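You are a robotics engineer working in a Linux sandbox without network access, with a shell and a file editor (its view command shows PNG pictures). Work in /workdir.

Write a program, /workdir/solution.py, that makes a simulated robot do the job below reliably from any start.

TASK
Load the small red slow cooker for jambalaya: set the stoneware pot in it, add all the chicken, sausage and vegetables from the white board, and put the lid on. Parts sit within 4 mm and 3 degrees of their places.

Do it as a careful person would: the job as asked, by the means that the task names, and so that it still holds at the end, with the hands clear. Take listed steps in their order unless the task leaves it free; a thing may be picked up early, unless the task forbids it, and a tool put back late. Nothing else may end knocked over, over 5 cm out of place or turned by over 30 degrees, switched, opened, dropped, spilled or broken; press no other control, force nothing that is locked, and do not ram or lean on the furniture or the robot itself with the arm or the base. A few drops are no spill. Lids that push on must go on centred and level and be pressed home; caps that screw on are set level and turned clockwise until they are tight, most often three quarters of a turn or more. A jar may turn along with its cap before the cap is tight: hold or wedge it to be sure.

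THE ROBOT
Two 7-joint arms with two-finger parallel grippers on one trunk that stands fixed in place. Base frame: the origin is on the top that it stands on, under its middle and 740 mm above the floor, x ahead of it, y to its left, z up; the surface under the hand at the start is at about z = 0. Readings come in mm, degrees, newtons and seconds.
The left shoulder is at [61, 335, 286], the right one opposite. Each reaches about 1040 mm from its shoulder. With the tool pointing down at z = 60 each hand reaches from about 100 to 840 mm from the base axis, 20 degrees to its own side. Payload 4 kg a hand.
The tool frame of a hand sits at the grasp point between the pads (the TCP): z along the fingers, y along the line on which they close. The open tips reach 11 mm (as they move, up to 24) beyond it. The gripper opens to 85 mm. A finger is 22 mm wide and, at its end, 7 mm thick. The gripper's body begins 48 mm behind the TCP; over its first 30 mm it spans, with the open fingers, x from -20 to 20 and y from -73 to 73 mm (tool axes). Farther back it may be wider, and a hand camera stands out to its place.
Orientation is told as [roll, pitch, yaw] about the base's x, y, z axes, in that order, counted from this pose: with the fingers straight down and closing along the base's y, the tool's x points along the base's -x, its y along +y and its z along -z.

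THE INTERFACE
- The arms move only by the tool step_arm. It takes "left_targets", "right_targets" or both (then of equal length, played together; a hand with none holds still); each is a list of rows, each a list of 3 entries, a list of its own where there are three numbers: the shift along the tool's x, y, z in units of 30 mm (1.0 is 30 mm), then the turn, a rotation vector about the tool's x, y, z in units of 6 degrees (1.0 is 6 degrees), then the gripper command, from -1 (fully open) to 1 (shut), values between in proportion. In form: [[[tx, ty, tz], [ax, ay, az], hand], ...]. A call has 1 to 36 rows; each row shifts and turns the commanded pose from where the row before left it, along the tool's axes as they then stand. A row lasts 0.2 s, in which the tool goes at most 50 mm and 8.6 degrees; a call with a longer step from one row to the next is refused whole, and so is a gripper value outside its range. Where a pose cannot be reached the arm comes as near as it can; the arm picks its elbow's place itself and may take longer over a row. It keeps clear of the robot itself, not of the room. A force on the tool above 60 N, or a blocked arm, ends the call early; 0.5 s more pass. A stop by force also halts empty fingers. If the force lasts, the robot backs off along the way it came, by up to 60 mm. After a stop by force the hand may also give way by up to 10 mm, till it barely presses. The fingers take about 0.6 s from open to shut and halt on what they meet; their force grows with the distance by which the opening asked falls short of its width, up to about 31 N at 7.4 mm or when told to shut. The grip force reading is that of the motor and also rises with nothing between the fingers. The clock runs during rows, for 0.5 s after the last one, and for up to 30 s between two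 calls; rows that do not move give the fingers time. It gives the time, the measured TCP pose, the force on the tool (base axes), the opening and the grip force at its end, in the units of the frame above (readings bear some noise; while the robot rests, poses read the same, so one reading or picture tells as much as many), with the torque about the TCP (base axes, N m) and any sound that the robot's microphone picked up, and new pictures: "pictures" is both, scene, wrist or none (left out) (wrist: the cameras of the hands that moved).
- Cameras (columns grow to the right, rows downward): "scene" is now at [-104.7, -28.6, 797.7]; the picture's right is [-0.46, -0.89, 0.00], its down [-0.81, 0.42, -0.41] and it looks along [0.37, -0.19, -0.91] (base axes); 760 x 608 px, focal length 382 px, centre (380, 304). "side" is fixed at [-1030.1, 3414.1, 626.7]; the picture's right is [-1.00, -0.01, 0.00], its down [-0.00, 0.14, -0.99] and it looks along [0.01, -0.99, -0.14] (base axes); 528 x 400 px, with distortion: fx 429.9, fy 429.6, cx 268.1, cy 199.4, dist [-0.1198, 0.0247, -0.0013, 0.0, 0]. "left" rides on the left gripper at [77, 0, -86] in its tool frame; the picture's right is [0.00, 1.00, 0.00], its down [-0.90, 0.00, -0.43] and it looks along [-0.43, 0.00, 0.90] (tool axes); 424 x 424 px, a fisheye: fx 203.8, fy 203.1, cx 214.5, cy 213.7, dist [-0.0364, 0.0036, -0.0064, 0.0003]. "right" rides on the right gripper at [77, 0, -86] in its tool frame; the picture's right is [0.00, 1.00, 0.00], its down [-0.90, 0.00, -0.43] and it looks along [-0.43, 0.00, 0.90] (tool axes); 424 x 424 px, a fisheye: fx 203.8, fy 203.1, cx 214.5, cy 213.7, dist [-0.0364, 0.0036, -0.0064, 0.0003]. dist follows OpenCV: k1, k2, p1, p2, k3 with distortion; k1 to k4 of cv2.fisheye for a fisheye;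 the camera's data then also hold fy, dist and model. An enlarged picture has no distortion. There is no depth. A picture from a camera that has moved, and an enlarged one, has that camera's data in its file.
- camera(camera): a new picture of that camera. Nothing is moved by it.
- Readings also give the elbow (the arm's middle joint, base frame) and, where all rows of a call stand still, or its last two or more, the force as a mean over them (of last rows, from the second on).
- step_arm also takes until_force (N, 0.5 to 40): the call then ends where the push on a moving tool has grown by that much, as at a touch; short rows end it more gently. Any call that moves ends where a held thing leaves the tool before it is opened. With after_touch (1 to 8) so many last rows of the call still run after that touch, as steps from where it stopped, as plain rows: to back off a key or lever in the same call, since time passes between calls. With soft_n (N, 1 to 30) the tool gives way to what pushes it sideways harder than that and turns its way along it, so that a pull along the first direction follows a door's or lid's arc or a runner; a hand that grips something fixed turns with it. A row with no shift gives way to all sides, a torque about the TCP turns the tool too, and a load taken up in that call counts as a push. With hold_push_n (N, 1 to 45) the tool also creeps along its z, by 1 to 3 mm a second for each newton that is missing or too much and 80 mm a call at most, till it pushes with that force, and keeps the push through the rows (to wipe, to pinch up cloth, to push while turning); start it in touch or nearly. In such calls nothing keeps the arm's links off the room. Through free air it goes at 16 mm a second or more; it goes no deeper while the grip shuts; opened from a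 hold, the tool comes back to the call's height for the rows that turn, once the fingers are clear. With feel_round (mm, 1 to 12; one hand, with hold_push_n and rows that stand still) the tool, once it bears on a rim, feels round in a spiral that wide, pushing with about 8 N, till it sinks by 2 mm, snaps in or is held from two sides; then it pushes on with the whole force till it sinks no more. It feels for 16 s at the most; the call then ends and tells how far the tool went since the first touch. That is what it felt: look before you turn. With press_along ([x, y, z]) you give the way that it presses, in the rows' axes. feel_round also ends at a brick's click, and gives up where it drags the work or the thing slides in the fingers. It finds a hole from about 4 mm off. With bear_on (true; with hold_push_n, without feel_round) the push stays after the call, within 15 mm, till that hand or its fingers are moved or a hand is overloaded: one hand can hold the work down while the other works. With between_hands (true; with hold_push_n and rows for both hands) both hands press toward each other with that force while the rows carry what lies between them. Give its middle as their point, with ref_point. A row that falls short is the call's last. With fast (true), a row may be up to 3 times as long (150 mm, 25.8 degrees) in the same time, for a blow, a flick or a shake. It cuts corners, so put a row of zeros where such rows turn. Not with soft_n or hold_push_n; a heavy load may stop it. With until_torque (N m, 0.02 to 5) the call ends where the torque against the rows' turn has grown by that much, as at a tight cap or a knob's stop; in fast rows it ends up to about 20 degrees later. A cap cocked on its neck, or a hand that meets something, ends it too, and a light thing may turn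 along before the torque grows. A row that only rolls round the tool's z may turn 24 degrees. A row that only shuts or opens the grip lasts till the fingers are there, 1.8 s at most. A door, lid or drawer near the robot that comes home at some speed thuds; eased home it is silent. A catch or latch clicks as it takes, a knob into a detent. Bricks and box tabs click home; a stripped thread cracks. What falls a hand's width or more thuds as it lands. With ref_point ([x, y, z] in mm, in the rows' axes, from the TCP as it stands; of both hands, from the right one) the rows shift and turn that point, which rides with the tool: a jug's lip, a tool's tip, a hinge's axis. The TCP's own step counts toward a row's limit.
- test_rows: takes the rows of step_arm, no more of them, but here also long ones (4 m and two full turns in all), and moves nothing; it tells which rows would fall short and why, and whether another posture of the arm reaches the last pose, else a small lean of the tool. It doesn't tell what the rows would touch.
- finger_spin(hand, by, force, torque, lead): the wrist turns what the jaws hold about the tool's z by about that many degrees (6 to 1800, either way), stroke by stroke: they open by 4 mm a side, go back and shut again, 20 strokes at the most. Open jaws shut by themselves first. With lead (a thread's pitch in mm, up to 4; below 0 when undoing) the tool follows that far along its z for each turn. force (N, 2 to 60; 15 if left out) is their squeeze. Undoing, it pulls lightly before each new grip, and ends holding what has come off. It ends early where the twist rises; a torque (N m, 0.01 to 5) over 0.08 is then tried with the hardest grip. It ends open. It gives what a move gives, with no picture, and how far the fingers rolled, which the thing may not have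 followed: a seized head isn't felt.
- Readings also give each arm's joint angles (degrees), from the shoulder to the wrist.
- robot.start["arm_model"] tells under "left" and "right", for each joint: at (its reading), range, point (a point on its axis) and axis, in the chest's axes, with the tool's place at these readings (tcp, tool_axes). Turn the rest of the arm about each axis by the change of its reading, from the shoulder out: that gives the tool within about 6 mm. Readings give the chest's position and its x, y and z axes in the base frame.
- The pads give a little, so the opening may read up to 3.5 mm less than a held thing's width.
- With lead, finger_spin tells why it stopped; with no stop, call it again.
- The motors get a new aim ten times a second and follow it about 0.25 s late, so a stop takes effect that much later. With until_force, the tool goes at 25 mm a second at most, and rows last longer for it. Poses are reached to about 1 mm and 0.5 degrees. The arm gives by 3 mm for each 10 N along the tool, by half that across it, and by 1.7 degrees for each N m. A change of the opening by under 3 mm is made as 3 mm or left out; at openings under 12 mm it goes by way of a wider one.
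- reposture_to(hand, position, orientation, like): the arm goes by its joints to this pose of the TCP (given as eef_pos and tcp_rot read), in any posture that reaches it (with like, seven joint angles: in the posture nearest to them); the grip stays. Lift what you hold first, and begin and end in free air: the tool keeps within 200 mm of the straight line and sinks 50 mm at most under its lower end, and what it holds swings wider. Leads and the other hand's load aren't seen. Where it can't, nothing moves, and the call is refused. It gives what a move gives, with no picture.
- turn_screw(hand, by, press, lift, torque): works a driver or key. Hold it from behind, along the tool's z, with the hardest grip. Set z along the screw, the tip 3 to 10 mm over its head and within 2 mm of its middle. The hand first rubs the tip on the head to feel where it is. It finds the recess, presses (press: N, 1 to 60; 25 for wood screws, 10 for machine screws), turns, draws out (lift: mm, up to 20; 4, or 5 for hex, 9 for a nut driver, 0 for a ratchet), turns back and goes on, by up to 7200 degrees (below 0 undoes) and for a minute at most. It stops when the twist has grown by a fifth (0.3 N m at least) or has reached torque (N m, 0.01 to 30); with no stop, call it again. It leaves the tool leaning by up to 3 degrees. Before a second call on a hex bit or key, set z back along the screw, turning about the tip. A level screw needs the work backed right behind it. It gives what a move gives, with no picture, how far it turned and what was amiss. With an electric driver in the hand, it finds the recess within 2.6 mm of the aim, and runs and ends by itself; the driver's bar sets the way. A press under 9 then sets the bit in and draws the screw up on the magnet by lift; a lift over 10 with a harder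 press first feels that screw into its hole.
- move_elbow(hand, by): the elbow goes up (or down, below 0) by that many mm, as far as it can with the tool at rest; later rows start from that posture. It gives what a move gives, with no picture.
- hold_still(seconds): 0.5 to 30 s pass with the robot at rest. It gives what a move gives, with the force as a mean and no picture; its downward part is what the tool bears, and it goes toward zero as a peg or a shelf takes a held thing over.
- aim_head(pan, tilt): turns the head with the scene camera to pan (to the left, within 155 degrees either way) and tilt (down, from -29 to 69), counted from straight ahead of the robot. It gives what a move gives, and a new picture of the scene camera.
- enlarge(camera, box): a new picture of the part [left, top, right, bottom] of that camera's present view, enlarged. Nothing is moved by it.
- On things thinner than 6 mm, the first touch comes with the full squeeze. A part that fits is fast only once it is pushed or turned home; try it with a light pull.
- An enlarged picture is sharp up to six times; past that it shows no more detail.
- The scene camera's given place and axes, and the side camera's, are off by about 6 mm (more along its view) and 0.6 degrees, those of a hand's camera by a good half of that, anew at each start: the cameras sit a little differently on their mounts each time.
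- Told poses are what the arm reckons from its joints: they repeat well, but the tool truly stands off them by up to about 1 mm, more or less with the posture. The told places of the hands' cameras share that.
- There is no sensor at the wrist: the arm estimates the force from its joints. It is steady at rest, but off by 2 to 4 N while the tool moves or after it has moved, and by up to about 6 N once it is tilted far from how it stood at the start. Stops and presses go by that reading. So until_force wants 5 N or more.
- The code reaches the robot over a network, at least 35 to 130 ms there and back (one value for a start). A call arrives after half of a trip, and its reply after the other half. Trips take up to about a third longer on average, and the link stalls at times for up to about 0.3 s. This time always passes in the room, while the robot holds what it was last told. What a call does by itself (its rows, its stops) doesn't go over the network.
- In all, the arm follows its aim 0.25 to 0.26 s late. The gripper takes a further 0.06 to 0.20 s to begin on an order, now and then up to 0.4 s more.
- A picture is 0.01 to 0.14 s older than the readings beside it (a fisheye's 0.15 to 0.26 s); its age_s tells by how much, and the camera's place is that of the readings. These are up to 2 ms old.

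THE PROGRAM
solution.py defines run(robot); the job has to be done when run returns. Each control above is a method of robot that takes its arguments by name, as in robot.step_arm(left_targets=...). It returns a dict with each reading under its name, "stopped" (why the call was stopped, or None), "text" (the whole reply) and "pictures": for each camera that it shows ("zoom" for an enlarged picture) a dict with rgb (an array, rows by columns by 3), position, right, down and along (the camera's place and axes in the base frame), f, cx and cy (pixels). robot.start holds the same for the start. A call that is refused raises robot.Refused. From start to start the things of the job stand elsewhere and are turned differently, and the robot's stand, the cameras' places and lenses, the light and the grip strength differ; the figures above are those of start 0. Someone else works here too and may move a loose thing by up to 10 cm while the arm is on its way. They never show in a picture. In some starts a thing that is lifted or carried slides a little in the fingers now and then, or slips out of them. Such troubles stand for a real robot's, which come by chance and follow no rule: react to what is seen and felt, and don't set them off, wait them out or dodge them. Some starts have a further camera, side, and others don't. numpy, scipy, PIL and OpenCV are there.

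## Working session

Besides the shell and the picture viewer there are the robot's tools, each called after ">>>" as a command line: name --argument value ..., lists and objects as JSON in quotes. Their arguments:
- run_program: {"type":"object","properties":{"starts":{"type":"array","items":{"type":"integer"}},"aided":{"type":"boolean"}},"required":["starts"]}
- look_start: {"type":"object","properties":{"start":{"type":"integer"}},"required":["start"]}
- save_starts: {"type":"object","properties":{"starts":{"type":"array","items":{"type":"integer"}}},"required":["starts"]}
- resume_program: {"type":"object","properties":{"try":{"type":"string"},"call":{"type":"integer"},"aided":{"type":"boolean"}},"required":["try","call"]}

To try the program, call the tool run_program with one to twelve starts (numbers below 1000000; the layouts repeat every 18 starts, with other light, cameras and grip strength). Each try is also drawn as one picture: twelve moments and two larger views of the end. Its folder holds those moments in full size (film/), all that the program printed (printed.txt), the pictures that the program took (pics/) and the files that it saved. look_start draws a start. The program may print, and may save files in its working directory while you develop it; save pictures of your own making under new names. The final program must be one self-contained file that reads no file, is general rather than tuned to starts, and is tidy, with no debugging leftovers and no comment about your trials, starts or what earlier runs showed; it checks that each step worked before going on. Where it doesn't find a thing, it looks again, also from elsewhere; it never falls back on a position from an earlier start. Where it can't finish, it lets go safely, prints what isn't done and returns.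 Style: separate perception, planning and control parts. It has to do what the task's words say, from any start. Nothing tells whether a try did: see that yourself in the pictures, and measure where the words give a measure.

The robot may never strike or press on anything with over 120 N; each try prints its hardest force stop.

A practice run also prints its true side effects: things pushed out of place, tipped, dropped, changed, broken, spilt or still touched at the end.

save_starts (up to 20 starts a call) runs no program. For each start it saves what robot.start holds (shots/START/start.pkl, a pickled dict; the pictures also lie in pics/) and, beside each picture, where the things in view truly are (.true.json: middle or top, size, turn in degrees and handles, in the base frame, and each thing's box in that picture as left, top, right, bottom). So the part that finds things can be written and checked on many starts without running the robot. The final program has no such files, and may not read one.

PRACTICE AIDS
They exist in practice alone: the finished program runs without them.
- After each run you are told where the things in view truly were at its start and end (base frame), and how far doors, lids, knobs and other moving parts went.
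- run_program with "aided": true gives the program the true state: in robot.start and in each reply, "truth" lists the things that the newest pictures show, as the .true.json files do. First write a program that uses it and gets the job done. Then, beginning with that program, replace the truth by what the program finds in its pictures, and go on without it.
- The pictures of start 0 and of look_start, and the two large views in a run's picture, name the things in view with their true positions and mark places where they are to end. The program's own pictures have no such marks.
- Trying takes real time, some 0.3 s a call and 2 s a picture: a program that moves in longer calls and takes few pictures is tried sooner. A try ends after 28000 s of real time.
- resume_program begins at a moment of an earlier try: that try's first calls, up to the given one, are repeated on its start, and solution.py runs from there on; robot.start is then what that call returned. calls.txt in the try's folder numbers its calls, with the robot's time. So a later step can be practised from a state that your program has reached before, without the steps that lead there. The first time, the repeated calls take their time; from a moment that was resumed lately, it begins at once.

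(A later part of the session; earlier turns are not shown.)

View /workdir/h.png

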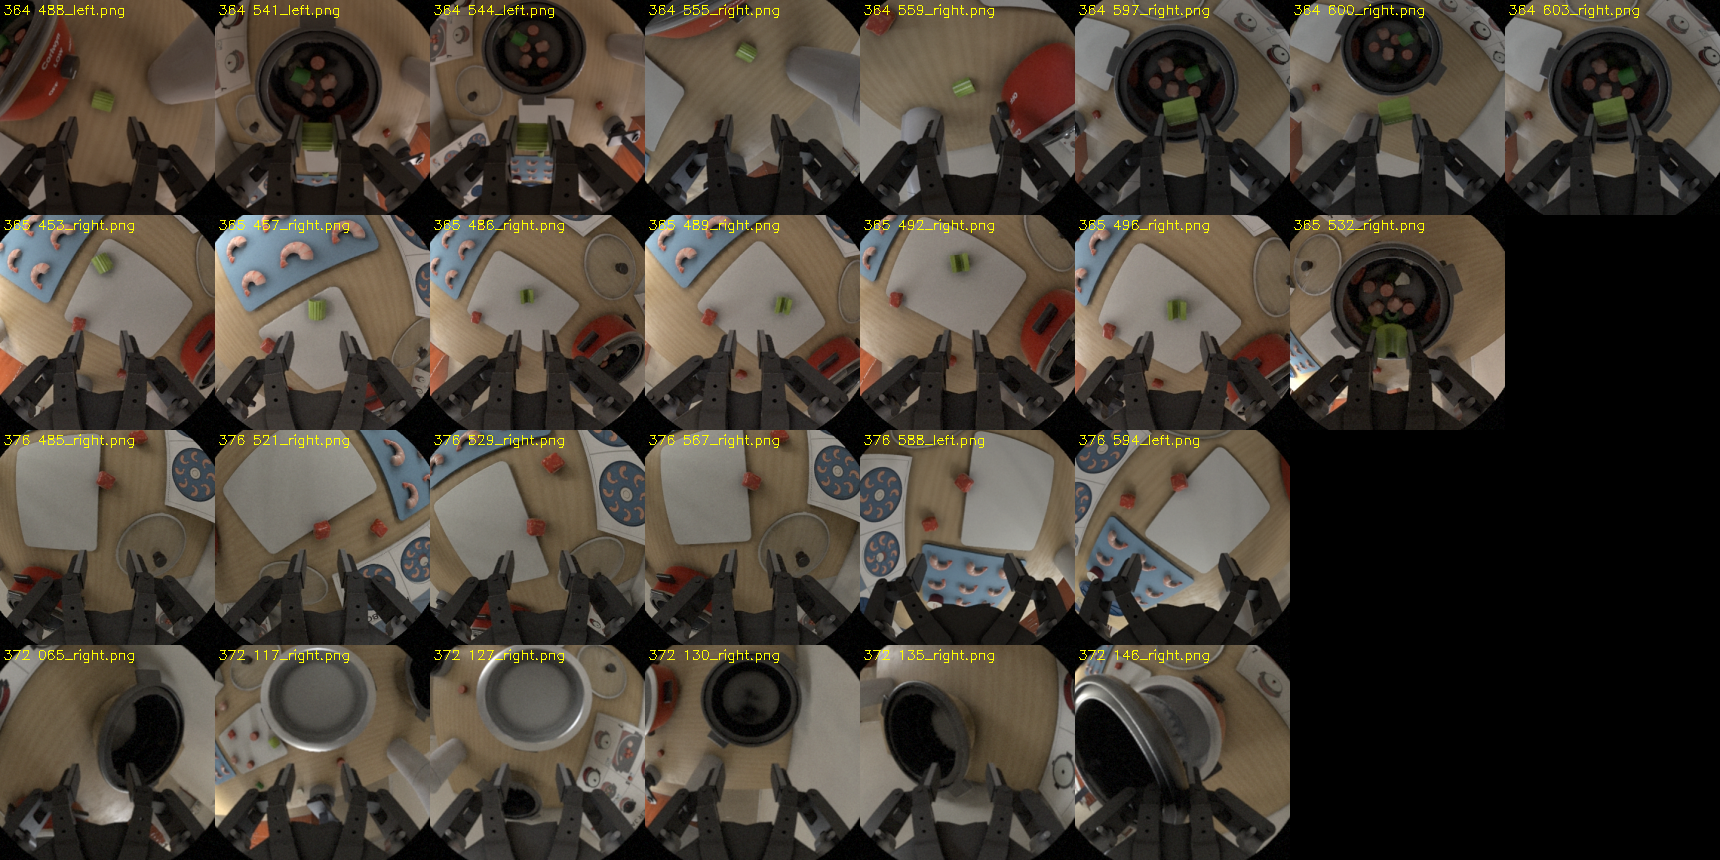

